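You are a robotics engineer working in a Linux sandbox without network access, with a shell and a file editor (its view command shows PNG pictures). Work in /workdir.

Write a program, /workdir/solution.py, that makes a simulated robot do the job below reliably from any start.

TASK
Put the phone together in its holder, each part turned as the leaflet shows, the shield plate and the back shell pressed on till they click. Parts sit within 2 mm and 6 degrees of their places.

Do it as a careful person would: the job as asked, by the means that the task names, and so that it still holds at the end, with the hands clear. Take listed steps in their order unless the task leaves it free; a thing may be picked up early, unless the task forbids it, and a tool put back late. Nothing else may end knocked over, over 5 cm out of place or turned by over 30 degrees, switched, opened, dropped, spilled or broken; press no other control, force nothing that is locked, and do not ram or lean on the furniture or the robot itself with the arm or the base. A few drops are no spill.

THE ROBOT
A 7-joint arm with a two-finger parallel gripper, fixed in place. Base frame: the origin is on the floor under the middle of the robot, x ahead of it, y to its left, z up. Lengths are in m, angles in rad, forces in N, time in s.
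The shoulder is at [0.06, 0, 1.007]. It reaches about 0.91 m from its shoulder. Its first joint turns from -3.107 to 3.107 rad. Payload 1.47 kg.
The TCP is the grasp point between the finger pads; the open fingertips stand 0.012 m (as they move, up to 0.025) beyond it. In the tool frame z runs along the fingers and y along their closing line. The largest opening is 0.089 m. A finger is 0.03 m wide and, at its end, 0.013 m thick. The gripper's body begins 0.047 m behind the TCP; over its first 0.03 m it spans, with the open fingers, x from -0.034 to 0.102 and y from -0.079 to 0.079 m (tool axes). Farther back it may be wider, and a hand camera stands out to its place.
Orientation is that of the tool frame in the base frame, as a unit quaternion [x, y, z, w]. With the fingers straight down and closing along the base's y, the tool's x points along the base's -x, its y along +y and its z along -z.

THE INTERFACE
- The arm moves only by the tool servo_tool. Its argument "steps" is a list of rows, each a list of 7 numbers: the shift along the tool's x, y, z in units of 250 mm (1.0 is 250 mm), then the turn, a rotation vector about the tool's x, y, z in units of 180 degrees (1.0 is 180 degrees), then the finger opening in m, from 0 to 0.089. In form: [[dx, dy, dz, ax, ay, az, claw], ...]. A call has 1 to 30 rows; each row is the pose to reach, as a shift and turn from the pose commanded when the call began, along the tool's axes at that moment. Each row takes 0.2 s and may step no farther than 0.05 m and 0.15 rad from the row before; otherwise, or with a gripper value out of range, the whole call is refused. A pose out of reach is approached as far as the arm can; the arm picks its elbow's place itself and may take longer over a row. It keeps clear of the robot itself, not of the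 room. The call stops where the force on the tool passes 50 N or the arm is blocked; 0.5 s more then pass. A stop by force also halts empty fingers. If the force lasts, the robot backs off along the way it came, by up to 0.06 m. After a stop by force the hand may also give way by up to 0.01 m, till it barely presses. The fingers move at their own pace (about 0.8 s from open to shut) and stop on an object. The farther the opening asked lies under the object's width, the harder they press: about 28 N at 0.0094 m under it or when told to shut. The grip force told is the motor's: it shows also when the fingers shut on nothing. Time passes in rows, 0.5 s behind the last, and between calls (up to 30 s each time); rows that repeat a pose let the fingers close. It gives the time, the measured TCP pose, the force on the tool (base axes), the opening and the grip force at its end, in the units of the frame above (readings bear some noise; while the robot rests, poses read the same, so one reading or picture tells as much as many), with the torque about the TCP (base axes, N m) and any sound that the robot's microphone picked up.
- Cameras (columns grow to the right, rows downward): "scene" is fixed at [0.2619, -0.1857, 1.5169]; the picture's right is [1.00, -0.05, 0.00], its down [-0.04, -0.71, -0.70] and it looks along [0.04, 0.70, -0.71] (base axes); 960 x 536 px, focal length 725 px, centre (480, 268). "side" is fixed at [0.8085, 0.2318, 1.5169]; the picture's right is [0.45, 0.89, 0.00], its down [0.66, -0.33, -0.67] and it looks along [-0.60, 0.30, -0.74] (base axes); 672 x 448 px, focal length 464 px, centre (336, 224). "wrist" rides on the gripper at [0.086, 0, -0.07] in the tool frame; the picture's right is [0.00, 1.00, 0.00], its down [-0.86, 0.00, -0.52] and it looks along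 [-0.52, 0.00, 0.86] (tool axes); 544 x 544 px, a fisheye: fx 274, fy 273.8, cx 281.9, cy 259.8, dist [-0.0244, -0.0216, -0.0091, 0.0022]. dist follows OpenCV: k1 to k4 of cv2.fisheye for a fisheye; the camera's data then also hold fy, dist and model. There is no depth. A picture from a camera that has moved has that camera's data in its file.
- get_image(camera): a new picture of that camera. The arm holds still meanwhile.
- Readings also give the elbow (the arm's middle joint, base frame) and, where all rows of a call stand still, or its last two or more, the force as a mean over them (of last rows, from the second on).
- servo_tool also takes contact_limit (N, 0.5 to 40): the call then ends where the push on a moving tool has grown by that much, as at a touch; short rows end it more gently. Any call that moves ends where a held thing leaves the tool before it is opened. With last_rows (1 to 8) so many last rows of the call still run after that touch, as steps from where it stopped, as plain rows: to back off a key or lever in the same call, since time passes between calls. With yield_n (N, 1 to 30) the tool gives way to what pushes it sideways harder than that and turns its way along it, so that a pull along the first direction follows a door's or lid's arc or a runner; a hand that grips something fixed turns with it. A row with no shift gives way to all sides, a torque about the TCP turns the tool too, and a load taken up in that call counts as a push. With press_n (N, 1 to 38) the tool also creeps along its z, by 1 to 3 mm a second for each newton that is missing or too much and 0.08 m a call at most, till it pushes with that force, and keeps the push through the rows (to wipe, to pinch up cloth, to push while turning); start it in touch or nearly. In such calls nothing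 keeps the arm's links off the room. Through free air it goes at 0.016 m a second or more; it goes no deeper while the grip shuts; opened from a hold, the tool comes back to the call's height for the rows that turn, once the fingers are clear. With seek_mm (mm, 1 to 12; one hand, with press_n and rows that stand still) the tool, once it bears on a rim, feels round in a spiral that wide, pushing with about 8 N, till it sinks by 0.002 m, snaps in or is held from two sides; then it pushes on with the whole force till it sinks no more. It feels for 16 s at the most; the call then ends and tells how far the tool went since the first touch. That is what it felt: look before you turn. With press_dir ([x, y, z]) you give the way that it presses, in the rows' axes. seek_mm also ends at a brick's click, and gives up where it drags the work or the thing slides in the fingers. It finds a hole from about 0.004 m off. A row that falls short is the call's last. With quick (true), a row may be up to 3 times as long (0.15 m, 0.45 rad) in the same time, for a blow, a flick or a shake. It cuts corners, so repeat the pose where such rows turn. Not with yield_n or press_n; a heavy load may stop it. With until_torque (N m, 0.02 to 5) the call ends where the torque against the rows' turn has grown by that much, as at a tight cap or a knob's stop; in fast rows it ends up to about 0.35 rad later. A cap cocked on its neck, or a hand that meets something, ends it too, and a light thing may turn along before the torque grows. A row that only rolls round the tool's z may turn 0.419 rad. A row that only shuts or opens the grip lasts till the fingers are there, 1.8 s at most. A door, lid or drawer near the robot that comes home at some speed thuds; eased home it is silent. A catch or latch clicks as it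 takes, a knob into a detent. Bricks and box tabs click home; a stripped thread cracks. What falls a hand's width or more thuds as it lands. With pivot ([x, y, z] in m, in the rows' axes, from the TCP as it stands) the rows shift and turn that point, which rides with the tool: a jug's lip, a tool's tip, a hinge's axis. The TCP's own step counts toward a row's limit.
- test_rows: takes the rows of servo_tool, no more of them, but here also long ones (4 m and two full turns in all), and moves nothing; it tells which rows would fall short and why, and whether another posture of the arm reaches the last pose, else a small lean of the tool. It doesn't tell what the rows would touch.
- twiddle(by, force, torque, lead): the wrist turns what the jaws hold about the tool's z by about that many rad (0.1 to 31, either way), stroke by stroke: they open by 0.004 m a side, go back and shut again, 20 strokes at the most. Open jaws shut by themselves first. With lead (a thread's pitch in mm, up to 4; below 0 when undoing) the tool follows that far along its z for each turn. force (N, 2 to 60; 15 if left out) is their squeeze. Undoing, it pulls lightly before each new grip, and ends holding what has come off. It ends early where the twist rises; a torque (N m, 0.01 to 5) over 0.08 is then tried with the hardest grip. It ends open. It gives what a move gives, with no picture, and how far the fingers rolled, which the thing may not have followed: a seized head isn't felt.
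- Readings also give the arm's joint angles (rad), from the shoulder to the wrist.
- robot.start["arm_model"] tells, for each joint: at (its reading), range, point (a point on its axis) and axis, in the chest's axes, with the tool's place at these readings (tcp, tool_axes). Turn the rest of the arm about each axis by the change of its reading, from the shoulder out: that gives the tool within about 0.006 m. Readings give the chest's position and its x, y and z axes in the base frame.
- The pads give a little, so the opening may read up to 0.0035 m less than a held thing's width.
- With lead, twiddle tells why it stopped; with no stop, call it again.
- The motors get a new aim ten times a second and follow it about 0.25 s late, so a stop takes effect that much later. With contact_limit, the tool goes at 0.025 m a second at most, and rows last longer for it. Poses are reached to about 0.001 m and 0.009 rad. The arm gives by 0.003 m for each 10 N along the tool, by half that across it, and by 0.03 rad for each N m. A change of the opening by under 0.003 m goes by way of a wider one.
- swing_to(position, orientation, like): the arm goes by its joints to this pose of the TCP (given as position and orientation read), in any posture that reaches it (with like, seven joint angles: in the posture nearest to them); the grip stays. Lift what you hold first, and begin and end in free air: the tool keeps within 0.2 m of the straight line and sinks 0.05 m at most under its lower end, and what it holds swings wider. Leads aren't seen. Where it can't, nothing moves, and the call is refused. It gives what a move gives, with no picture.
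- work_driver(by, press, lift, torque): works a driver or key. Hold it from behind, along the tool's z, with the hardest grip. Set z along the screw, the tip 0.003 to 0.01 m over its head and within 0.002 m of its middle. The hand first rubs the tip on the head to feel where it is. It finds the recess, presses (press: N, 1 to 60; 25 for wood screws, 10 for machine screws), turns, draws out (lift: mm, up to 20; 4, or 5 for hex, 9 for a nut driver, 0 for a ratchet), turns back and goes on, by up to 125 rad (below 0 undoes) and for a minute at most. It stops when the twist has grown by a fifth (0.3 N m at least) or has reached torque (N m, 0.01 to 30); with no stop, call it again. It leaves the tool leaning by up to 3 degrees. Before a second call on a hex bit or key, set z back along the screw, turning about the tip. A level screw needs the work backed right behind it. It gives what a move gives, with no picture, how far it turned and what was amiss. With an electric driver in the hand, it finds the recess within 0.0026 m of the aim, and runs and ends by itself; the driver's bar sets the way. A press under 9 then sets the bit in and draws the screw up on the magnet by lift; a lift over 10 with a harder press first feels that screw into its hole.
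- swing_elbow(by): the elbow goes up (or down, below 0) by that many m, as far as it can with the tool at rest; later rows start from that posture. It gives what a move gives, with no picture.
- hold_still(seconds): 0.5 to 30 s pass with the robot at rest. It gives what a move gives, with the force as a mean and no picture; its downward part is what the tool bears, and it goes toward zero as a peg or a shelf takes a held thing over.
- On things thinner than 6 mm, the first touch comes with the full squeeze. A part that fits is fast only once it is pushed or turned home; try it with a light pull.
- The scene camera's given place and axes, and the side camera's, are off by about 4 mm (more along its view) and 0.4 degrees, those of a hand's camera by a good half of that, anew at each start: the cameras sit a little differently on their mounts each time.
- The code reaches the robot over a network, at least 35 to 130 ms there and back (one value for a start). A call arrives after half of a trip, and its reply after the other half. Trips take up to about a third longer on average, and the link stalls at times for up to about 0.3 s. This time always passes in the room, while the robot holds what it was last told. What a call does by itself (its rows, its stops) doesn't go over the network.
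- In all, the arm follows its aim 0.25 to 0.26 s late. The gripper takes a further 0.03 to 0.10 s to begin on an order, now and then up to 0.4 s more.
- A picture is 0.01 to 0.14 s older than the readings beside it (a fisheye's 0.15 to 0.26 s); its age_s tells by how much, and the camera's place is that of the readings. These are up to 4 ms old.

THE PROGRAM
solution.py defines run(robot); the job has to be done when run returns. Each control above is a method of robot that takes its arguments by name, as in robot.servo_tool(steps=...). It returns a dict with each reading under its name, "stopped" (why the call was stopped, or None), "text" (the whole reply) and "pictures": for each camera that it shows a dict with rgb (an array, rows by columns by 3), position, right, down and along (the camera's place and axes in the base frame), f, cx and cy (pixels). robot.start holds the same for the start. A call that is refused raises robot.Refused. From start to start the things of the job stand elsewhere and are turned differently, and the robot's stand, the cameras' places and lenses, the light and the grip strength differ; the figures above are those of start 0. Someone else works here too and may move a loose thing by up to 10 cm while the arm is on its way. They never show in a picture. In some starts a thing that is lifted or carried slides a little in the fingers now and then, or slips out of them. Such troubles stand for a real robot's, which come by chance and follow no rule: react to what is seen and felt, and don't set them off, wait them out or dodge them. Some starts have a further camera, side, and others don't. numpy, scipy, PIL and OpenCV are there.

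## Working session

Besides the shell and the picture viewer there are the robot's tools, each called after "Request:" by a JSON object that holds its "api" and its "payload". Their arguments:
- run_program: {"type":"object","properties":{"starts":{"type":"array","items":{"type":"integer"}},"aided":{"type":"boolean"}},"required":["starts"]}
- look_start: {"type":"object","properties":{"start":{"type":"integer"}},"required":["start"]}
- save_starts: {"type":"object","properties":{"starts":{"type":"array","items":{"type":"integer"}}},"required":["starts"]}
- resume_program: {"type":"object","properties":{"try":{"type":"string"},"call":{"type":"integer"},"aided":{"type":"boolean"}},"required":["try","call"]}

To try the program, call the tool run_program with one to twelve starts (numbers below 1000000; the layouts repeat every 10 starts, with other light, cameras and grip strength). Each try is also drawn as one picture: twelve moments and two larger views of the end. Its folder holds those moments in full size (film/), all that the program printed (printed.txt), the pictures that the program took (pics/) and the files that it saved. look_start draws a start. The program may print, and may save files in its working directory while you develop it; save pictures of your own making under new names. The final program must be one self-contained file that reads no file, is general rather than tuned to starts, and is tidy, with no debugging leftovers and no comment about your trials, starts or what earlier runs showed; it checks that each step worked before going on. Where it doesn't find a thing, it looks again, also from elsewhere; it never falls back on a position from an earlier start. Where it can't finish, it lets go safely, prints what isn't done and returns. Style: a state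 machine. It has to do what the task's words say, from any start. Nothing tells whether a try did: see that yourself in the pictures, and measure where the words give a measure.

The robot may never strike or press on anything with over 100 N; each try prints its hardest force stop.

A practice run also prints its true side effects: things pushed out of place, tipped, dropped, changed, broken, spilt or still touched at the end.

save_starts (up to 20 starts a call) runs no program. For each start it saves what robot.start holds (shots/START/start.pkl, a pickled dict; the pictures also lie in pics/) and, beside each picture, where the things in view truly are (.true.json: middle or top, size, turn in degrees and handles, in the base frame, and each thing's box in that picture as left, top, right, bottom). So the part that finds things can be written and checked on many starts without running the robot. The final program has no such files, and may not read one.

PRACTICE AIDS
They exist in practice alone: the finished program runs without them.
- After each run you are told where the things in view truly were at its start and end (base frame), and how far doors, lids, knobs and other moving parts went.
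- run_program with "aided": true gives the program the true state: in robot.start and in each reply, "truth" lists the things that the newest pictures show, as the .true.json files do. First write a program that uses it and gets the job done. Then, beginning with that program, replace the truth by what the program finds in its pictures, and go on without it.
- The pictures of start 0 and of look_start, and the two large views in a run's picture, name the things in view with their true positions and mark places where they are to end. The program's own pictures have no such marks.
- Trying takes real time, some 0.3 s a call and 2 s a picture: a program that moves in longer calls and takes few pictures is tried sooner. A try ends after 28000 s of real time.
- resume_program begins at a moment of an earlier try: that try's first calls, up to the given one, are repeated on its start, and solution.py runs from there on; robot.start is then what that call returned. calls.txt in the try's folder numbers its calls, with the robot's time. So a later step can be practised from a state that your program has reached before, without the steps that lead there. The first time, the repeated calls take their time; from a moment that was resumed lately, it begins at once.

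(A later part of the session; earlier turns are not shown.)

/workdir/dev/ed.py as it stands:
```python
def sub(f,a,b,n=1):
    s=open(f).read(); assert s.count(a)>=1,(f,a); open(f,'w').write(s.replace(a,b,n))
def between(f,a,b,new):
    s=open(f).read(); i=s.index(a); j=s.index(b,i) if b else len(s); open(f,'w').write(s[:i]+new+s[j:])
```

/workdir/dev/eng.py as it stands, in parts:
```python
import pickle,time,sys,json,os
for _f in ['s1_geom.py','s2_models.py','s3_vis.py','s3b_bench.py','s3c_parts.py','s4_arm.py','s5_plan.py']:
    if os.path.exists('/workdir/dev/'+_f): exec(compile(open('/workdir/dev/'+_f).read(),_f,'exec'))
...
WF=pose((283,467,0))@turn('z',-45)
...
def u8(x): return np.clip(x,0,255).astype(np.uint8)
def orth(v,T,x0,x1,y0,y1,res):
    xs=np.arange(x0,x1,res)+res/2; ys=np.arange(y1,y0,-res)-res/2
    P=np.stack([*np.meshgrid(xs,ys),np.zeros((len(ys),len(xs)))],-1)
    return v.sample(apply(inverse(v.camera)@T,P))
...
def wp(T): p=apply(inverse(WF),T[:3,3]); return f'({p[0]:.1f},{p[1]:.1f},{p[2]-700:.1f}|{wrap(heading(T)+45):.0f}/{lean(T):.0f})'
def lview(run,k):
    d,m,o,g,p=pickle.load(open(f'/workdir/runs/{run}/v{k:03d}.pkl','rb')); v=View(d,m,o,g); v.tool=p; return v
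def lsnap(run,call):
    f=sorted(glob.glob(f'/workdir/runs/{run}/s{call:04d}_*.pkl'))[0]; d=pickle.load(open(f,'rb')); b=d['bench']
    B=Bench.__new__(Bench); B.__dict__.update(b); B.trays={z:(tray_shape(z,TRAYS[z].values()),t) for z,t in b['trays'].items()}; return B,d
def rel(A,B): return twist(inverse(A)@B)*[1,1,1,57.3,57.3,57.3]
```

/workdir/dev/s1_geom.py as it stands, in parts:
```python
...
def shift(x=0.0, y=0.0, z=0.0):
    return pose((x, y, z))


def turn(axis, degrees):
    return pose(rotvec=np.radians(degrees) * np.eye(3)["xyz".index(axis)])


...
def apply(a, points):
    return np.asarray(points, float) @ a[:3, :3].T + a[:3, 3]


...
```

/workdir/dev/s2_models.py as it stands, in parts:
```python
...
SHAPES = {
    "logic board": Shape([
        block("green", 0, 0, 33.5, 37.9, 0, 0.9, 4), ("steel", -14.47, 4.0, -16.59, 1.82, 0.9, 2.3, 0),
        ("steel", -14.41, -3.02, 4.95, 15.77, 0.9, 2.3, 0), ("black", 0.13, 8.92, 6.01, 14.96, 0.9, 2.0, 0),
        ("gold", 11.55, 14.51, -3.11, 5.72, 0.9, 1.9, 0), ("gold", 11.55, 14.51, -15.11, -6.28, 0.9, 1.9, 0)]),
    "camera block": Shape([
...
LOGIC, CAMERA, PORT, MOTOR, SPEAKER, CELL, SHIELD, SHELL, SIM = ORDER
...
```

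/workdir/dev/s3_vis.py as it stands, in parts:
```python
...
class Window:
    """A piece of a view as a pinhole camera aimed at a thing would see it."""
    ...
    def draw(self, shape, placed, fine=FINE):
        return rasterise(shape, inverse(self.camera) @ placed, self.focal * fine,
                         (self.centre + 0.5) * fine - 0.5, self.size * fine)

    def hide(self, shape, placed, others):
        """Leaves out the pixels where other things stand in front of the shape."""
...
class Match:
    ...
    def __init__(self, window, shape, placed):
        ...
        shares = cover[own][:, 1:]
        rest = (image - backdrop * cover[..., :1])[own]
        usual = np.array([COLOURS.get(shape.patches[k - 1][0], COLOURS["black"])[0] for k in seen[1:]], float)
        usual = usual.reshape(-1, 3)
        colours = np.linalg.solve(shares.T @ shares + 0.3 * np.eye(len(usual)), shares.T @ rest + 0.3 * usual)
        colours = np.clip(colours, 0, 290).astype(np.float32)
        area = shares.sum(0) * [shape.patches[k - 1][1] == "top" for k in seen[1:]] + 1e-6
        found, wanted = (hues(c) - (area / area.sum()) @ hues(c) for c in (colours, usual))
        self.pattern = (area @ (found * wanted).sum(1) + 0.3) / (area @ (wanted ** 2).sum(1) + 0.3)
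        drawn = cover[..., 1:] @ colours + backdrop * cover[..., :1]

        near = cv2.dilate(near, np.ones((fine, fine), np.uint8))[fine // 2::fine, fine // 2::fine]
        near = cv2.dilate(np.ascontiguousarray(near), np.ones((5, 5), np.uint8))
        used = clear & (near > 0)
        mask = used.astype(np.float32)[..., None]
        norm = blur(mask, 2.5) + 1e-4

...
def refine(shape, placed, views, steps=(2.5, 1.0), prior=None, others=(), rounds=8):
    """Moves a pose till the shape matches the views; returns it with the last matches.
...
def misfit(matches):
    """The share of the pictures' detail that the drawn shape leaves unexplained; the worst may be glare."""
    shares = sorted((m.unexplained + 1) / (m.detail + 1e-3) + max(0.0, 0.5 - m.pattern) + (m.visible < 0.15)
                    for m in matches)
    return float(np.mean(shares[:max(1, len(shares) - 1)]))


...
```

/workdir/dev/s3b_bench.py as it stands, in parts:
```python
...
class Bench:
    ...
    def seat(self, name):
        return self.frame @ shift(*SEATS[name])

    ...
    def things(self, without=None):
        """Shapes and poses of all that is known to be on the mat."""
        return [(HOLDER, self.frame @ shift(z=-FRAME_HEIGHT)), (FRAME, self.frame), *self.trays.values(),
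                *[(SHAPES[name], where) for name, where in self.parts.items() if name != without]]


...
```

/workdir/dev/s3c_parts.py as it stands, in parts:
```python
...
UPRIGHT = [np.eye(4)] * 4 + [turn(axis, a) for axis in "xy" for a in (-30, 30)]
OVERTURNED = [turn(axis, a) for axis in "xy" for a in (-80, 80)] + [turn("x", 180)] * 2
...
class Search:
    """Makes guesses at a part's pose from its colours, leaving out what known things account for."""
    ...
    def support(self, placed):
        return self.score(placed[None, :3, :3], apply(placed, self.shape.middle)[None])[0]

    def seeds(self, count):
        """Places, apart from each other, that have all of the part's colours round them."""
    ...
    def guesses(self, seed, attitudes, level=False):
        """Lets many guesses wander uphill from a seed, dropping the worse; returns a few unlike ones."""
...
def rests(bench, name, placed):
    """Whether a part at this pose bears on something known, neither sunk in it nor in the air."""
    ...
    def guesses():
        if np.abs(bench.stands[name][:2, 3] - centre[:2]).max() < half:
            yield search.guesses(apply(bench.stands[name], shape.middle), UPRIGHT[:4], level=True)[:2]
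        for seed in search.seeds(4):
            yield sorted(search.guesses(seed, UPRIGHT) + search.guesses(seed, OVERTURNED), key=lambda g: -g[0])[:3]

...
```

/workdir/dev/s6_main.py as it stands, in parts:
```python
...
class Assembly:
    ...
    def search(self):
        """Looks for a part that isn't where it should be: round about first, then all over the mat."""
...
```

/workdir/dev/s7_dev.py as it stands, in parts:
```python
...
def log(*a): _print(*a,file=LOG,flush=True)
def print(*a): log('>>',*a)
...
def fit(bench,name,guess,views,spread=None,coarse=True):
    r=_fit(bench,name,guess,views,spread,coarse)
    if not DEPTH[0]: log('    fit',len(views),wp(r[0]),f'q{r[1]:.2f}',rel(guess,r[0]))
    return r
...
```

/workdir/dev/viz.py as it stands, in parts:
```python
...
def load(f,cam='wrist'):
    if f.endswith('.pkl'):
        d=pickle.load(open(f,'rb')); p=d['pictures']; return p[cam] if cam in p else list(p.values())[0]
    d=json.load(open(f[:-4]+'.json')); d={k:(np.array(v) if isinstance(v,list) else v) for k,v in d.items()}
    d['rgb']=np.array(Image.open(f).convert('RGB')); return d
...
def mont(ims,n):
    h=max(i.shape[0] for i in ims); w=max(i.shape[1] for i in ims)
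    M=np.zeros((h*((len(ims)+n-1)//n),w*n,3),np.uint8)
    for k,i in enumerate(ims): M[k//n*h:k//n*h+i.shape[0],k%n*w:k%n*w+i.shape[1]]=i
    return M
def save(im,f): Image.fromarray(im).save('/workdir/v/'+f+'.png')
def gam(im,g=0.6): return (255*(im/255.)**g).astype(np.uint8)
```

```bash
cd /workdir/runs; for s in 180 183 184; do echo "== $s"; grep -m2 "locate camera" 050_start$s/log.txt;  awk '/^next_part camera/,/^set_down camera/' 050_start$s/log.txt | cut -c1-170; done; grep -h "plan f" 050_start184/log.txt | cut -c1-80; grep STOP 050_start184/log.txt | cut -c1-260
```

```text
== 180
    locate camera block (-162.9,25.0,49.2|179/87)
    locate camera block None
next_part camera block call 113 pic 28 t234
inspect camera block call 113 pic 28 t234
    fit 3 (-162.6,25.0,47.9|-1/85) q0.95 [ 0.32  1.38  0.01  2.98  0.49 -0.69]
    locate camera block None
search camera block call 122 pic 31 t250
    locate camera block None
search camera block call 132 pic 35 t282
    locate camera block (-162.5,31.6,49.3|-1/115)
inspect camera block call 142 pic 39 t318
    fit 3 (-162.7,29.6,50.0|-1/90) q0.42 [ -0.16   1.49   1.54 -25.07   0.1    0.09]
pick camera block call 152 pic 42 t349
    plan f-91 t-10 r1 a-8 d7.1 o7 > (-205.1,21.1,44.3|-75/0)
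    fit 1 (-162.7,29.5,50.2|-1/91) q0.39 [-0.04  0.15  0.07  0.79 -0.6  -0.47]
    settle False [ 0.74 -0.28 -0.71 -0.12  0.12  0.01] [0.2 1.  1.9] 6s
    grip 17.5 -> 26.0 23.1N tip 747.6 [0.5 2.3 1.9]
set_down camera block call 169 pic 43 t378
== 183
    locate camera block (-173.1,-100.0,49.0|-90/95)
    locate camera block None
next_part camera block call 112 pic 28 t235
inspect camera block call 112 pic 28 t235
    fit 3 (-174.4,-100.4,49.6|-92/104) q0.37 [ 0.37 -0.44 -1.35 -8.74  2.57 -0.53]
    locate camera block None
search camera block call 121 pic 31 t248
    locate camera block (-164.8,25.8,46.0|177/6)
inspect camera block call 132 pic 35 t282
    fit 2 (-164.5,25.8,45.3|-3/2) q0.19 [ 0.25  0.34  0.49  1.91 -0.64 -0.12]
pick camera block call 138 pic 37 t297
    plan f87 t0 r-0 a0 d5.2 o7 > (-164.6,39.9,53.8|0/0)
    fit 1 (-164.7,25.7,44.8|-3/0) q0.15 [-0.15 -0.01 -0.    0.    0.    0.14]
    settle True [ 0.12 -0.25  0.01  0.04 -0.11 -0.14] [ 0.  -1.2  3.5] 1s
    grip 20.5 -> 26.4 14.2N tip 745.2 [ 0.2 -1.   2.5]
set_down camera block call 146 pic 38 t310
== 184
    locate camera block (-198.8,137.3,50.1|2/95)
    locate camera block (-222.5,137.7,51.6|5/110)
next_part camera block call 110 pic 26 t228
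inspect camera block call 110 pic 26 t228
    fit 3 (-200.9,136.4,51.3|0/91) q0.98 [-2.15 -1.13 -0.99  4.08  1.34  7.94]
    locate camera block (-222.5,137.7,51.6|5/110)
pick camera block call 120 pic 29 t245
    plan f-85 t-15 r3 a-0 d9.3 o7 > (-95.2,72.6,41.9|-90/0)
    STOP ['out of reach, approached as far as the arm can: row 19 (row 19: the arm is stretched; short by 0.002 m and 0.052 rad)'] (-209.0,126.0,117.2|-136/180) [0.6 0.1 
inspect camera block call 122 pic 29 t263
    fit 3 (-219.7,133.5,43.2|-0/123) q0.86 [  2.07   9.48  -1.25 -13.66   2.38   5.82]
    locate camera block None
search camera block call 131 pic 32 t276
    locate camera block None
search camera block call 140 pic 36 t297
    locate camera block (-202.3,36.2,44.6|-11/6)
inspect camera block call 150 pic 40 t329
    fit 2 (-202.3,36.3,45.0|-11/6) q0.14 [ 0.06 -0.1   0.57 -5.8  -0.68 -0.11]
pick camera block call 157 pic 42 t346
    plan f169 t0 r-0 a0 d5.2 o7 > (-164.3,-100.5,53.4|0/0)
    fit 1 (-202.2,36.7,44.4|-10/0) q0.17 [ 0.04  0.17  0.01 -0.   -0.04  0.58]
    settle False [-0.13  0.09 -0.86  0.1  -0.05  0.17] [-1.9 -1.2  4.9] 6s
    grip 6.3 -> 11.4 10.7N tip 745.3 [-1.   0.5  3.6]
set_down camera block call 172 pic 43 t363
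    plan f90 t0 r-0 a0 d9.7 o7 > (-44.9,-7.8,72.4|0/0)
    plan f-85 t-15 r3 a-0 d9.3 o7 > (-95.2,72.6,41.9|-90/0)
    plan f169 t0 r-0 a0 d5.2 o7 > (-164.3,-100.5,53.4|0/0)
    plan f90 t0 r-0 a0 d8.6 o7 > (-44.4,19.5,70.3|0/0)
    plan f90 t0 r-0 a0 d9.3 o7 > (52.2,-7.4,70.5|0/0)
    plan f-93 t0 r-0 a-14 d5.3 o7 > (-198.6,23.5,44.4|15/0)
    plan f90 t0 r-0 a0 d3.3 o7 > (-249.3,-100.8,53.4|0/0)
    plan f90 t0 r-0 a0 d5.5 o7 > (52.3,19.2,71.7|0/0)
    plan f178 t0 r0 a-8 d11.3 o7 > (-164.6,-33.5,53.4|0/0)
    plan f91 t0 r-0 a0 d10.2 o7 > (52.2,-7.4,72.1|0/0)
    plan f174 t0 r-0 a0 d11.9 o7 > (7.0,-0.5,70.5|0/0)
    plan f178 t0 r-0 a0 d8.9 o7 > (0.2,-0.5,75.2|0/0)
    plan f-180 t0 r-0 a0 d11.7 o7 > (0.2,-0.5,73.3|0/0)
    plan f86 t0 r-0 a0 d2.0 o7 > (-164.3,-100.5,53.4|0/0)
    plan f91 t0 r-0 a22 d10.3 o7 > (-45.5,-18.6,69.9|0/0)
    STOP ['out of reach, approached as far as the arm can: row 19 (row 19: the arm is stretched; short by 0.002 m and 0.052 rad)'] (-209.0,126.0,117.2|-136/180) [0.6 0.1 0.2] [ 1.23  1.36  0.69  0.35 -0.68  1.5  -1.67]
    STOP stopped in row 5: the force on the tool changed by as much as was asked; the commanded pose now lies on the row's line, as far along as the tool got (-163.9,-100.1,80.4|-180/180) [0.4 0.6 1.1] [ 1.39  0.43  0.11  2.07 -0.08  0.65 -0.81]
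    STOP stopped in row 5: the force on the tool changed by as much as was asked; the commanded pose now lies on the row's line, as far along as the tool got (-160.5,-34.5,75.5|-180/149) [-0.2 -0.5  0.8] [ 0.55  0.68  0.79  2.11  0.11  0.3  -1.3 ]
```

```bash
cd /workdir/dev; export OMP_NUM_THREADS=1; cat > t_c.py <<'EOF'
from eng import *
ims=[]
for run,ks in (('050_start182',(49,50,52,53,55,56)),('050_start185',(53,54,56,57,59,60))):
    P=WF@shift(52,19,775)
    ims+=[gam(u8(orth(lview(run,k),P,-13,13,-13,13,0.1)[0])) for k in ks]
P=WF@shift(-205,100,748)
ims+=[u8(orth(lview('050_start184',k),P,-104,104,-104,104,0.8)[0]) for k in (10,11,12,26,27,28)]
save(mont(ims,6),'c')
EOF
python t_c.py
```

```text
(no output)
```

View /workdir/v/c.png

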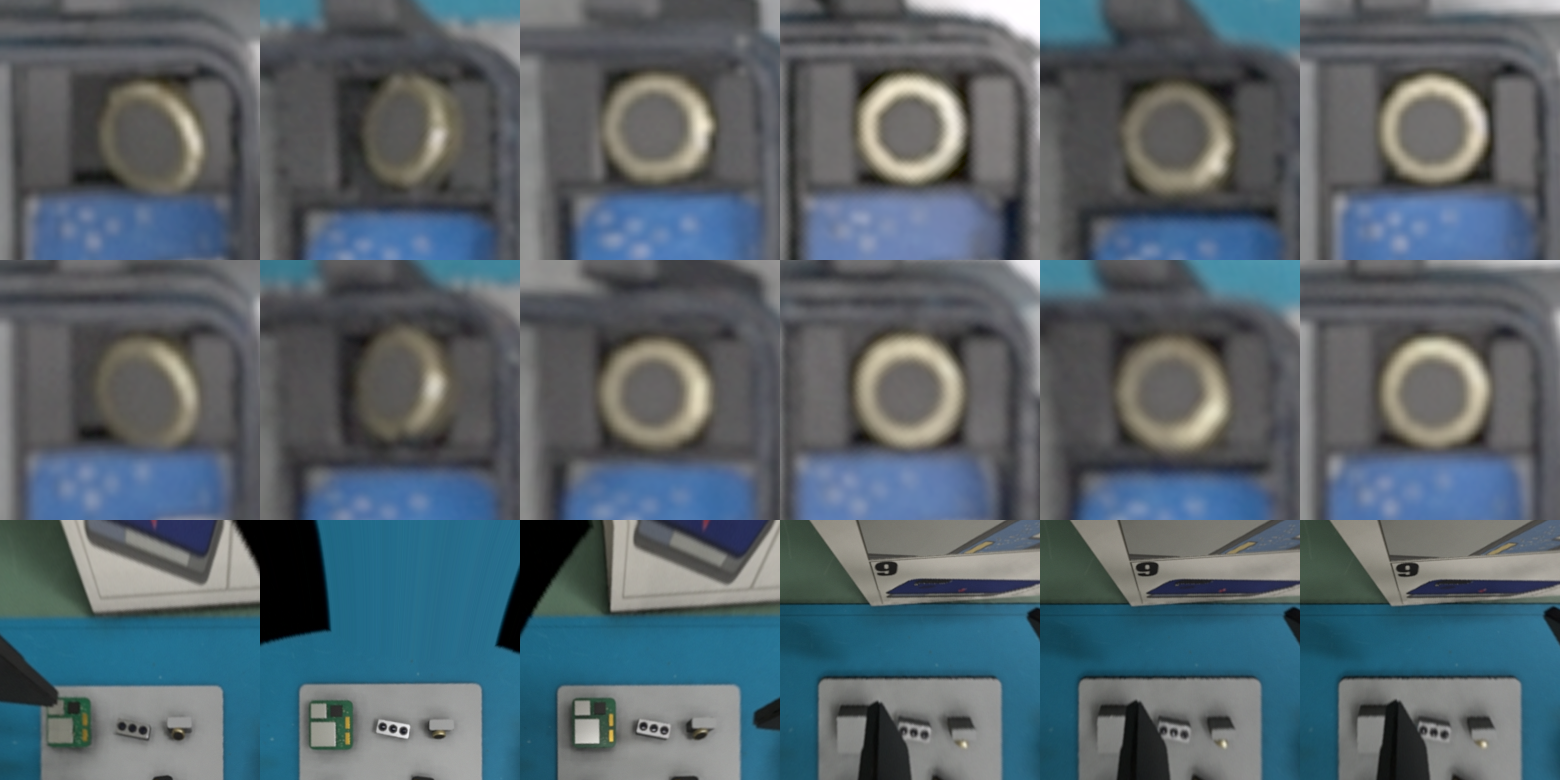

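```bash
cd /workdir/dev; export OMP_NUM_THREADS=1; cat > t_m.py <<'EOF'
from eng import *
for run,call,ks in (('050_start182',297,(49,50)),('050_start185',289,(53,54))):
    B,d=lsnap(run,call); views=[lview(run,k) for k in ks]; seat=B.seat(MOTOR)
    for a in (-20,-30,-40,-50):
        g=seat@shift(1,0,2.5)@turn('y',a); p,q=fit(B,MOTOR,g,views); print(a,wp(p),round(q,2),rests(B,MOTOR,p),rel(seat,p))
    c=apply(seat,SHAPES[MOTOR].middle); S=Search(B,MOTOR,views,c,45)
    for seed in S.seeds(1):
        for sc,g in S.guesses(seed,UPRIGHT)+S.guesses(seed,OVERTURNED):
            p,q=fit(B,MOTOR,g,views); print('  ',round(sc,2),wp(g),wp(p),round(q,2),round(S.support(p),2),rests(B,MOTOR,p))
EOF
python t_m.py; cat > t_mv.py <<'EOF'
import re,glob,collections,numpy as np
D=collections.defaultdict(list)
for f in sorted(glob.glob('/workdir/runs/0*_start*/log.txt')):
    run=f.split('/')[3]
    if run[:3] in('046','047','048') or run[:3]<'037': continue
    s=int(run.split('start')[1]); T=open(f).read()
    for name in ('logic board','camera block','port board','coin motor','loudspeaker','pouch cell','shield plate','back shell','sim carrier'):
        m=re.search(rf'next_part {name} call.*?\n    plan',T,re.S)
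        if not m: continue
        p=re.findall(r'(?:fit \d|locate [a-z ]+) \((.*?),(.*?),(.*?)\|',m.group(0))
        if p: D[s%10,name].append((run,np.array(p[-1],float)))
for k,v in sorted(D.items()):
    med=np.median([p for r,p in v],0)
    for r,p in v:
        if np.linalg.norm(p-med)>7: print(r,k[1],med,p,round(np.linalg.norm(p-med)))
print(max(len(v) for v in D.values()))
EOF
python t_mv.py
```

```text
-20 (54.0,18.7,75.0|-6/19) 0.83 True [  1.78  -0.67   3.45   1.93 -19.24  -5.81]
-30 (54.1,18.7,75.0|-6/20) 0.83 True [  1.85  -0.62   3.47   2.71 -20.03  -5.9 ]
-40 (54.0,18.7,75.0|-7/19) 0.83 True [  1.77  -0.59   3.48   3.15 -18.88  -6.89]
-50 (54.1,18.6,75.0|-3/20) 0.83 True [  1.8   -0.7    3.5    0.67 -19.64  -3.28]
   1.58 (55.0,19.2,73.6|112/30) (54.1,18.7,75.0|84/21) 0.82 1.06 True
   1.52 (55.0,18.8,73.2|-49/22) (54.2,18.7,75.0|-76/21) 0.8 1.17 True
   1.5 (55.5,18.8,74.4|173/35) (53.8,18.8,75.1|171/16) 0.86 0.97 True
   0.94 (57.0,19.5,74.9|168/64) (54.0,18.7,75.1|174/18) 0.83 1.01 True
   0.91 (57.2,18.7,74.2|-88/66) (54.1,18.7,75.0|-92/21) 0.78 1.06 True
   0.86 (57.6,19.4,74.4|100/66) (54.2,18.7,75.0|85/21) 0.81 1.06 True
-20 (53.8,18.9,74.9|3/21) 0.82 True [  1.88  -0.32   3.26  -3.05 -20.73   2.32]
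-30 (53.8,18.8,74.8|1/21) 0.82 True [  1.89  -0.37   3.19  -2.81 -21.26  -0.19]
-40 (53.9,18.8,74.8|-8/22) 0.85 True [  1.95  -0.4    3.11  -1.22 -22.22  -7.78]
-50 (53.9,18.8,74.6|-16/24) 0.84 True [  2.04  -0.44   2.97   0.09 -24.04 -15.06]
   1.49 (54.5,19.4,73.7|101/24) (53.8,18.8,74.8|99/21) 0.78 1.13 True
   1.47 (54.7,19.3,74.2|-83/26) (53.8,18.8,74.8|-93/22) 0.82 1.08 True
   1.46 (54.4,19.9,74.2|17/25) (53.8,18.8,74.8|14/21) 0.78 1.14 True
   1.11 (55.6,19.9,74.1|178/52) (53.9,18.9,74.8|-177/22) 0.81 1.11 True
   0.99 (56.3,19.7,74.9|-74/58) (53.7,18.9,74.9|-76/21) 0.76 1.1 True
   0.92 (55.6,20.8,74.0|-129/57) (53.7,19.0,75.0|-155/19) 0.74 1.12 True
049_start173 camera block [-164.7   25.2   44.7] [-183.     1.2   44.7] 30
050_start184 camera block [-202.7   36.6   44.5] [-222.5  137.7   51.6] 103
043_start135 loudspeaker [-178.3  -33.    49.7] [-196.1  -21.6   44.4] 22
049_start176 camera block [-207.95  -15.6    44.7 ] [-212.2  -45.2   45.1] 30
050_start186 loudspeaker [-182.6   35.4   49.1] [-184.4  -24.5   44.6] 60
043_start137 shield plate [202.05 -34.8   53.8 ] [205.3 -44.2  54. ] 10
037_start118 sim carrier [-183.7  -95.8   45. ] [-189.   -37.9   45.5] 58
045_start148 sim carrier [-183.7  -95.8   45. ] [-210.3  -24.7   44.9] 76
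7
```

```bash
cd /workdir/dev; export OMP_NUM_THREADS=1; cat > t_m2.py <<'EOF'
from eng import *
def det(B,name,p,views):
    shape=SHAPES[name]; others=B.things(name)
    p,ms=refine(shape,p,views,(2,1),None,others)
    return p,ms
ims=[]
for run,call,ks,g in (('050_start182',297,(49,50),shift(1.8,-.6,3.4)@turn('y',-20)),('050_start185',289,(53,54),shift(1.8,-.6,3.4)@turn('y',-20)),('050_start182',297,(52,53,54),shift()),('050_start185',289,(56,57,58),shift()),
   ('050_start182',297,(49,50),shift(.74,-.74,6.5)@turn('z',86)@turn('x',159))):
    B,d=lsnap(run,call); views=[lview(run,k) for k in ks]; seat=B.seat(MOTOR)
    p,ms=det(B,MOTOR,seat@g,views); print(wp(p),round(misfit(ms),2),[(round(float((m.unexplained+1)/m.detail),2),round(float(m.pattern),2),round(float(m.visible),2),round(m.detail)) for m in ms])
    for v in views[:2]:
        w=Window(v,SHAPES[MOTOR],p,3,1); w.hide(SHAPES[MOTOR],p,B.things(MOTOR)); pa,_=w.draw(SHAPES[MOTOR],p,8)
        im=cv2.resize(u8(w.rgb*1.5*(0.6+0.4*w.clear[...,None])),pa.shape[::-1],interpolation=cv2.INTER_CUBIC); e=(np.abs(np.diff(pa,axis=0,prepend=0))+np.abs(np.diff(pa,axis=1,prepend=0)))>0; im[e]=(255,0,0); ims.append(im)
save(mont(ims,5),'c')
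EOF
python t_m2.py
```

```text
(54.1,18.7,75.0|-6/20) 0.82 [(0.34, 0.02, 1.0, 1868), (0.55, -0.25, 1.0, 1359)]
(53.9,18.7,74.6|-10/24) 0.84 [(0.33, -0.01, 1.0, 1709), (0.54, -0.1, 1.0, 1332)]
(52.3,19.2,71.7|23/3) 0.25 [(0.37, 1.05, 0.83, 2057), (0.21, 1.95, 0.77, 4730), (0.29, 1.62, 0.75, 2064)]
(52.2,18.7,71.6|-63/5) 0.26 [(0.26, 1.18, 0.69, 1559), (0.26, 1.66, 0.8, 3222), (0.42, 1.27, 0.72, 1462)]
(52.9,18.7,78.3|84/166) 0.41 [(0.41, 1.0, 1.0, 1775), (0.51, 1.0, 1.0, 1407)]
```

View /workdir/v/c.png

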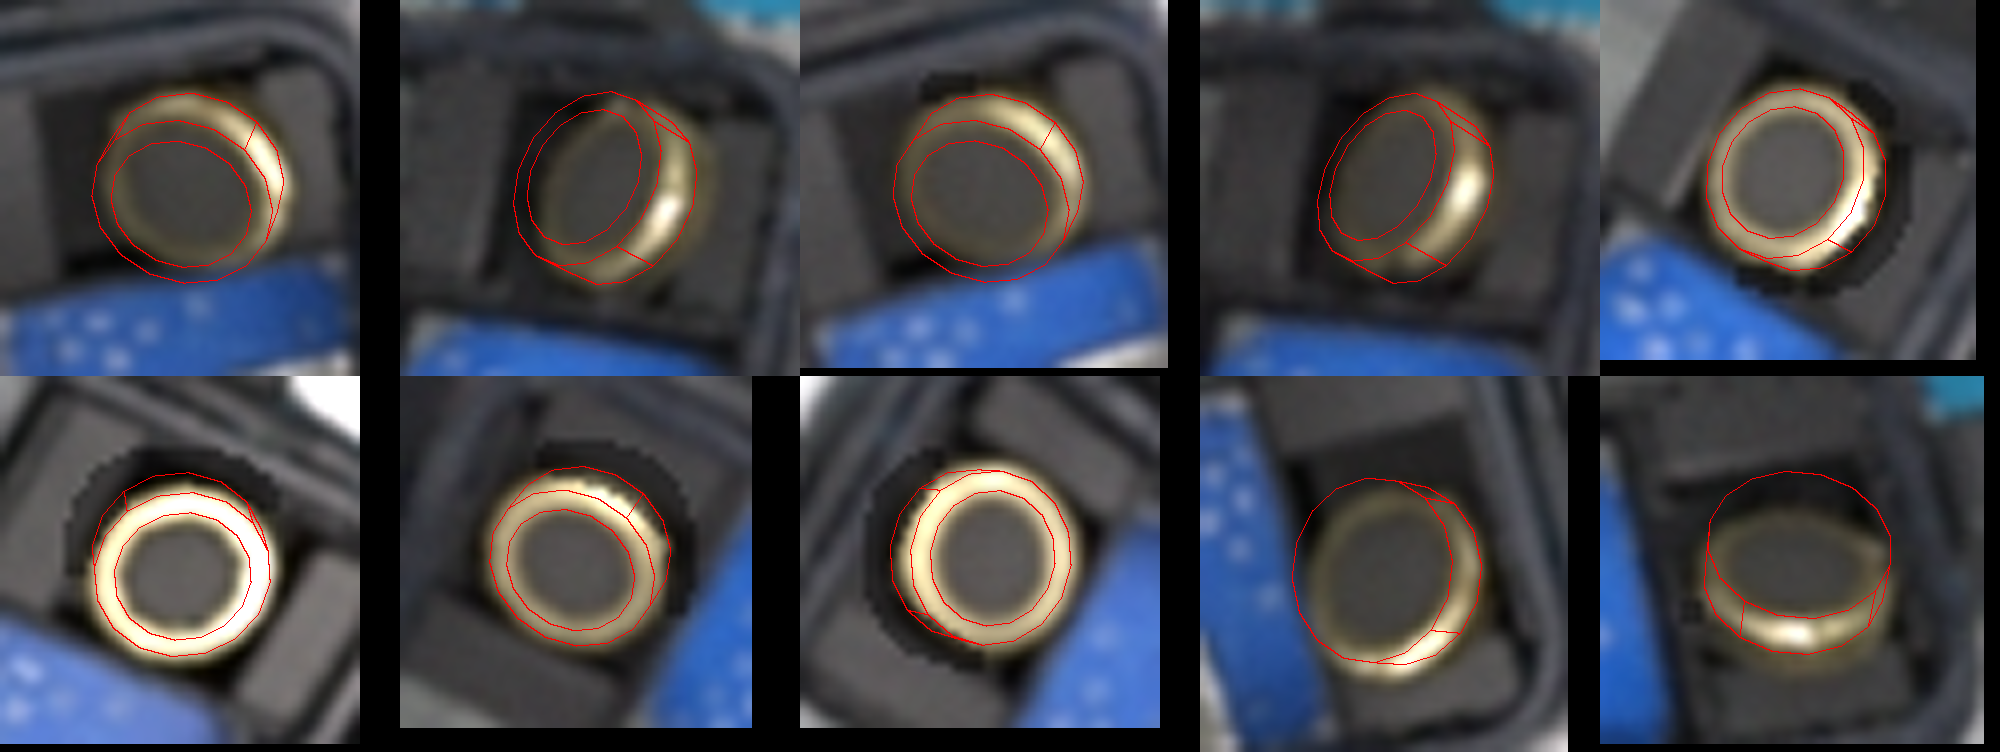

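```bash
cd /workdir/dev; export OMP_NUM_THREADS=1; cp s3_vis.py /tmp/s3_old.py; cat > t_m3.py <<'EOF'
from eng import *
import re
out=[]
for f in sorted(glob.glob('/workdir/runs/04[5-9]_start*/log.txt')+glob.glob('/workdir/runs/05*_start*/log.txt')):
    run=f.split('/')[3]; T=open(f).read()
    for m in re.finditer(r'inspect coin motor call (\d+) pic (\d+).*\n    fit (\d) \((.*?)\|(.*?)/(.*?)\) q([\d.]+)(.*)\n(.*)',T):
        call,pic,n=map(int,m.groups()[:3]); q=float(m.group(7)); ln=float(m.group(6))
        if q<0.36 and ln<15 and call%5: continue
        try: B,d=lsnap(run,call)
        except Exception: continue
        if not glob.glob(f'/workdir/runs/{run}/s{call:04d}_inspect.pkl'): continue
        d=pickle.load(open(f'/workdir/runs/{run}/s{call:04d}_inspect.pkl','rb'))
        views=[lview(run,k) for k in range(pic,pic+n)]
        p,q2=fit(B,MOTOR,d['expected'],views)
        out.append((q,f'{run[:3]}_{run[-3:]} {call} n{n} {wp(p)} {q:.2f}>{q2:.2f} '+(m.group(9).strip()[17:] if 'locate' in m.group(9) else '')))
for q,s in sorted(out): print(s)
EOF
cat > e5.py <<'EOF'
from ed import *
f='s3_vis.py'
sub(f,'''        self.pattern = (area @''','''        if ("brass", "top") in shape.patches:  # It mirrors light and dark alike, so only its hue tells.
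            wanted[:, 0] = 0
        self.pattern = (area @''')
EOF
python e5.py; python t_m3.py | cut -c1-100
```

```text
049_170 333 n2 (49.2,18.8,73.5|-8/27) 0.15>0.30 
046_151 455 n2 (52.5,18.8,71.5|5/3) 0.16>0.16 
046_153 530 n2 (52.6,18.6,71.4|-26/4) 0.17>0.17 
047_151 45 n2 (-208.5,-74.7,45.3|134/5) 0.17>0.17 
048_160 140 n2 (-197.4,-69.9,44.3|-124/2) 0.17>0.17 
046_151 425 n2 (-249.0,-100.4,54.1|36/1) 0.19>0.19 
046_157 570 n2 (-250.1,-99.5,54.0|45/2) 0.21>0.21 
047_153 310 n2 (-157.9,7.1,44.3|-176/8) 0.21>0.41 
047_153 45 n2 (-237.1,-82.7,44.2|-89/7) 0.21>0.34 
047_156 45 n2 (-251.0,-100.9,54.7|83/5) 0.21>0.21 
050_186 277 n2 (52.6,14.3,73.9|-33/41) 0.21>0.21 
049_177 240 n2 (-249.9,-99.6,54.0|-2/5) 0.22>0.41 
049_178 200 n2 (-251.6,-99.9,54.9|11/3) 0.23>0.23 
046_153 515 n2 (52.4,20.9,74.3|63/29) 0.24>0.19 
046_155 195 n2 (-211.3,-80.2,45.2|-119/4) 0.24>0.24 
047_153 630 n2 (-158.1,8.6,43.7|-16/7) 0.24>0.24 
047_151 685 n2 (-250.1,-100.2,53.7|54/5) 0.25>0.25 
047_153 645 n2 (-158.6,8.9,44.6|-17/6) 0.25>0.37 
047_156 125 n2 (-101.5,62.0,41.5|61/8) 0.25>0.25 
049_174 260 n2 (52.2,19.4,71.8|-101/3) 0.25>0.25 
045_144 290 n2 (52.2,18.7,72.1|-54/4) 0.26>0.26 
047_153 345 n2 (-250.3,-101.8,53.5|-1/8) 0.26>0.26 
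047_153 435 n2 (-156.1,5.6,43.8|93/4) 0.26>0.26 
047_153 465 n2 (-250.8,-100.8,53.4|-4/6) 0.26>0.26 
047_153 790 n2 (-251.3,-100.2,52.9|42/7) 0.26>0.26 
047_156 565 n2 (-102.3,60.3,41.7|-8/5) 0.26>0.26 
046_155 654 n2 (51.6,20.2,75.6|-30/19) 0.27>0.27 
046_157 699 n3 (59.8,68.7,44.3|-63/173) 0.27>0.27 
047_151 800 n2 (-250.2,-99.8,53.8|72/4) 0.27>0.27 
047_153 75 n2 (-251.1,-100.5,53.5|35/6) 0.27>0.27 
046_155 553 n3 (-214.7,-39.8,49.8|-132/91) 0.28>0.31 
046_158 383 n2 (-230.8,-69.0,49.3|94/45) 0.28>0.28 
047_151 75 n2 (-250.2,-100.9,53.6|49/5) 0.28>0.28 
048_165 115 n2 (-210.6,-80.4,44.0|113/0) 0.28>0.28 
045_140 295 n2 (51.4,19.2,72.7|-5/1) 0.29>0.45 
045_144 260 n2 (-249.5,-100.5,54.0|-9/4) 0.29>0.29 
047_153 760 n2 (-159.8,9.2,44.0|5/5) 0.29>0.29 
045_142 280 n2 (51.4,19.6,71.2|-64/4) 0.30>0.30 
047_151 390 n2 (-250.5,-100.4,53.8|-7/6) 0.30>0.30 
049_173 235 n2 (-237.3,-82.2,45.5|-66/5) 0.30>0.30 
048_160 170 n2 (-250.8,-100.2,53.5|65/4) 0.31>0.31 
045_143 230 n2 (-250.6,-100.9,53.9|2/3) 0.32>0.32 
046_157 610 n2 (53.8,22.0,76.6|113/81) 0.33>0.33 
046_158 429 n3 (-233.8,-74.1,50.2|150/90) 0.33>0.33 
048_166 401 n3 (-280.8,-155.8,46.4|-77/162) 0.33>0.33 
046_157 718 n3 (56.6,60.4,46.1|-18/167) 0.36>0.36 
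049_178 175 n2 (-242.6,-73.9,46.1|-14/10) 0.36>0.36 
050_189 239 n2 (-205.5,-41.0,44.7|69/7) 0.36>0.36 
045_145 245 n2 (-210.7,-80.3,45.2|-103/6) 0.37>0.37 
046_157 757 n3 (52.3,60.5,45.8|-27/145) 0.37>0.37 
048_163 493 n2 (-236.7,-82.5,44.3|-85/5) 0.37>0.37 
049_172 203 n2 (-211.5,-55.6,45.2|-12/7) 0.37>0.37 
050_181 179 n2 (-208.3,-74.5,45.4|60/9) 0.37>0.37 
050_185 230 n2 (-210.7,-79.9,45.8|-179/8) 0.37>0.37 
045_149 248 n2 (-205.8,-40.7,45.4|84/4) 0.38>0.38 
046_153 162 n2 (-236.1,-82.0,45.0|-3/13) 0.38>0.38 
047_151 452 n2 (-188.1,12.3,44.6|135/8) 0.38>0.38 
049_171 188 n2 (-208.0,-74.5,45.2|-2/7) 0.38>0.38 
049_174 179 n3 (-166.3,33.9,48.9|-130/63) 0.38>0.38 
050_184 289 n3 (-166.1,33.4,49.0|28/68) 0.38>0.38 
048_160 587 n3 (-250.5,-99.4,57.1|22/173) 0.39>0.39 
046_153 485 n2 (-252.2,-102.2,54.0|89/14) 0.40>0.40 
047_153 270 n2 (-157.9,7.6,43.9|-171/3) 0.40>0.40 
047_153 530 n2 (-158.1,7.6,43.9|86/4) 0.40>0.40 
048_163 1084 n3 (-173.7,-99.5,55.6|86/88) 0.40>0.40 
048_166 235 n3 (-279.1,-150.5,55.6|-170/127) 0.40>0.40  (-280.6,-155.8,46.1|132/175)
045_141 191 n2 (-207.8,-74.5,44.7|28/8) 0.41>0.41 
049_179 246 n2 (-206.0,-40.9,45.1|-85/2) 0.41>0.41 
050_182 229 n2 (-211.2,-55.6,45.1|-79/11) 0.41>0.41 
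050_189 314 n2 (52.5,19.1,71.8|-1/9) 0.41>0.41 
046_155 586 n2 (-214.8,-41.4,44.9|178/5) 0.42>0.42 
046_157 506 n3 (-224.4,-100.6,46.9|95/173) 0.42>0.42 
048_165 243 n3 (-218.0,-97.8,46.6|-134/173) 0.42>0.42 
049_175 257 n2 (-210.2,-79.8,46.0|179/14) 0.42>0.42 
048_166 426 n3 (-250.3,-101.1,57.7|28/173) 0.43>0.43 
050_192 198 n2 (-211.8,-55.6,45.0|-166/7) 0.43>0.43 
046_158 351 n3 (-251.6,-84.6,47.4|80/173) 0.44>0.44 
050_192 232 n2 (-250.3,-100.3,54.3|24/12) 0.44>0.44 
046_155 500 n3 (-250.7,-87.4,48.9|134/175) 0.45>0.45 
046_157 737 n3 (54.3,68.2,45.6|3/147) 0.45>0.45 
047_153 616 n2 (-158.1,8.8,44.0|-21/7) 0.45>0.45 
050_188 200 n2 (-242.6,-74.4,45.3|90/7) 0.46>0.46 
048_166 509 n2 (-217.0,-33.9,48.5|-87/7) 0.47>0.47  (-216.6,-35.4,44.9|89/3)
046_157 662 n3 (53.3,15.6,75.1|-4/90) 0.49>0.49  (51.0,16.1,76.6|165/93)
048_163 432 n2 (-236.7,-82.6,44.2|-88/6) 0.49>0.49 
048_165 516 n3 (-250.0,-101.1,55.7|7/172) 0.49>0.49 
048_163 524 n2 (-236.8,-82.6,44.6|-87/7) 0.50>0.50 
046_157 439 n3 (-234.3,-108.8,46.9|22/172) 0.52>0.52 
048_160 217 n3 (-216.6,-91.6,48.6|-34/91) 0.52>0.38 
048_160 201 n3 (-216.9,-92.5,51.4|-32/92) 0.53>0.51 
046_155 451 n3 (-248.4,-85.2,47.4|-177/174) 0.57>0.57 
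050_185 313 n3 (52.1,18.8,77.2|69/167) 0.57>0.57 
050_182 321 n3 (52.5,19.2,77.0|101/164) 0.58>0.58 
046_157 479 n3 (-224.8,-97.2,49.2|103/170) 0.59>0.59 
046_157 593 n2 (53.0,19.4,70.8|8/45) 0.60>0.51  (51.8,15.2,76.7|-9/97)
048_160 251 n3 (-218.6,-96.7,47.6|-126/143) 0.60>0.60 
048_165 482 n3 (-217.9,-97.8,46.6|129/174) 0.60>0.60 
046_157 647 n3 (52.0,15.1,76.6|-14/91) 0.63>0.47 
048_165 177 n3 (-217.8,-91.4,50.3|-25/90) 0.68>0.56 
048_166 206 n3 (-278.6,-147.5,45.7|-18/92) 0.68>0.50 
048_160 555 n2 (-222.7,-98.0,43.3|118/5) 0.69>0.67  (-222.9,-97.7,46.9|-129/172)
048_165 210 n3 (-217.5,-96.8,56.1|-123/134) 0.69>0.69  (-219.4,-97.7,49.6|-37/90)
048_163 1068 n3 (-174.4,-99.7,55.6|55/73) 0.70>0.45 
046_157 633 n2 (52.3,19.0,76.5|90/53) 0.72>0.96  (51.7,15.2,76.7|-7/91)
046_158 393 n3 (-230.5,-68.6,50.8|151/90) 0.72>0.72 
048_163 1100 n3 (-172.8,-98.1,55.9|126/99) 0.72>0.39 
046_155 478 n3 (-250.1,-87.7,46.8|-161/170) 0.73>0.73  None
050_185 289 n2 (53.7,19.0,75.0|18/19) 0.78>0.36  (52.6,19.0,77.7|97/157)
050_182 337 n3 (58.0,4.0,80.1|80/150) 0.81>0.81  (52.5,18.4,71.1|84/4)
050_182 297 n2 (54.1,18.6,75.0|-5/21) 0.82>0.33  (53.0,18.6,78.1|86/159)
050_185 329 n3 (57.1,3.8,80.5|73/157) 0.82>0.82  (52.4,18.6,71.9|-164/3)
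048_160 281 n2 (-222.1,-97.9,44.4|-72/15) 0.86>1.05  (-222.7,-97.9,46.0|-156/176)
045_144 199 n3 (-166.1,34.4,50.5|-6/86) 0.89>0.59  (-165.6,31.8,49.6|108/95)
048_163 554 n2 (-262.7,-99.3,45.4|-5/45) 0.91>0.79  (-263.2,-99.7,49.4|113/32)
046_157 464 n2 (-235.4,-110.2,45.6|4/7) 0.98>0.91  (-239.8,-99.9,48.7|86/164)
048_166 453 n3 (-214.6,-26.9,55.0|-24/88) 1.01>1.01  (-215.9,-33.1,45.6|-65/6)
049_175 319 n2 (52.6,16.7,66.8|-8/27) 1.01>1.01  (48.6,15.9,76.5|165/7)
048_160 618 n3 (-222.1,-94.9,56.1|-30/110) 1.08>1.15  (-227.0,-103.0,44.4|-128/16)
048_163 570 n3 (-251.1,-100.0,49.1|92/60) 1.11>0.71  None
047_156 151 n2 (-251.5,-101.4,49.2|-13/26) 1.15>0.85  None
048_166 157 n2 (-270.4,-139.6,44.7|0/32) 1.17>1.04  (-277.4,-139.8,42.1|-50/7)
048_163 1112 n3 (-173.0,-97.8,55.6|124/101) 1.20>0.51  None
048_166 383 n2 (-250.2,-100.7,50.1|16/8) 1.27>0.82  None
046_155 535 n2 (-231.1,-70.7,40.7|60/8) 1.56>1.46  None
046_158 409 n3 (-230.5,-70.5,54.1|140/80) 1.67>1.09  None
046_157 541 n2 (-217.7,-96.6,44.4|-138/1) 1.71>1.65  (-236.7,-123.4,44.9|116/11)
045_141 201 n2 (-208.3,-73.6,40.7|29/4) 1.72>1.66  None
048_166 137 n2 (-279.7,-153.1,42.2|-75/0) 2.25>2.20  (-271.2,-137.9,42.0|167/4)
048_165 553 n2 (-219.2,-91.7,50.2|112/27) 2.51>0.81  (-221.1,-95.6,49.7|149/91)
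046_157 786 n2 (53.6,70.7,41.5|1/2) 2.54>2.49  (32.9,59.3,42.1|17/18)
046_157 683 n2 (52.4,71.3,42.1|0/0) 2.72>2.68  (74.9,72.9,44.8|-97/176)
```

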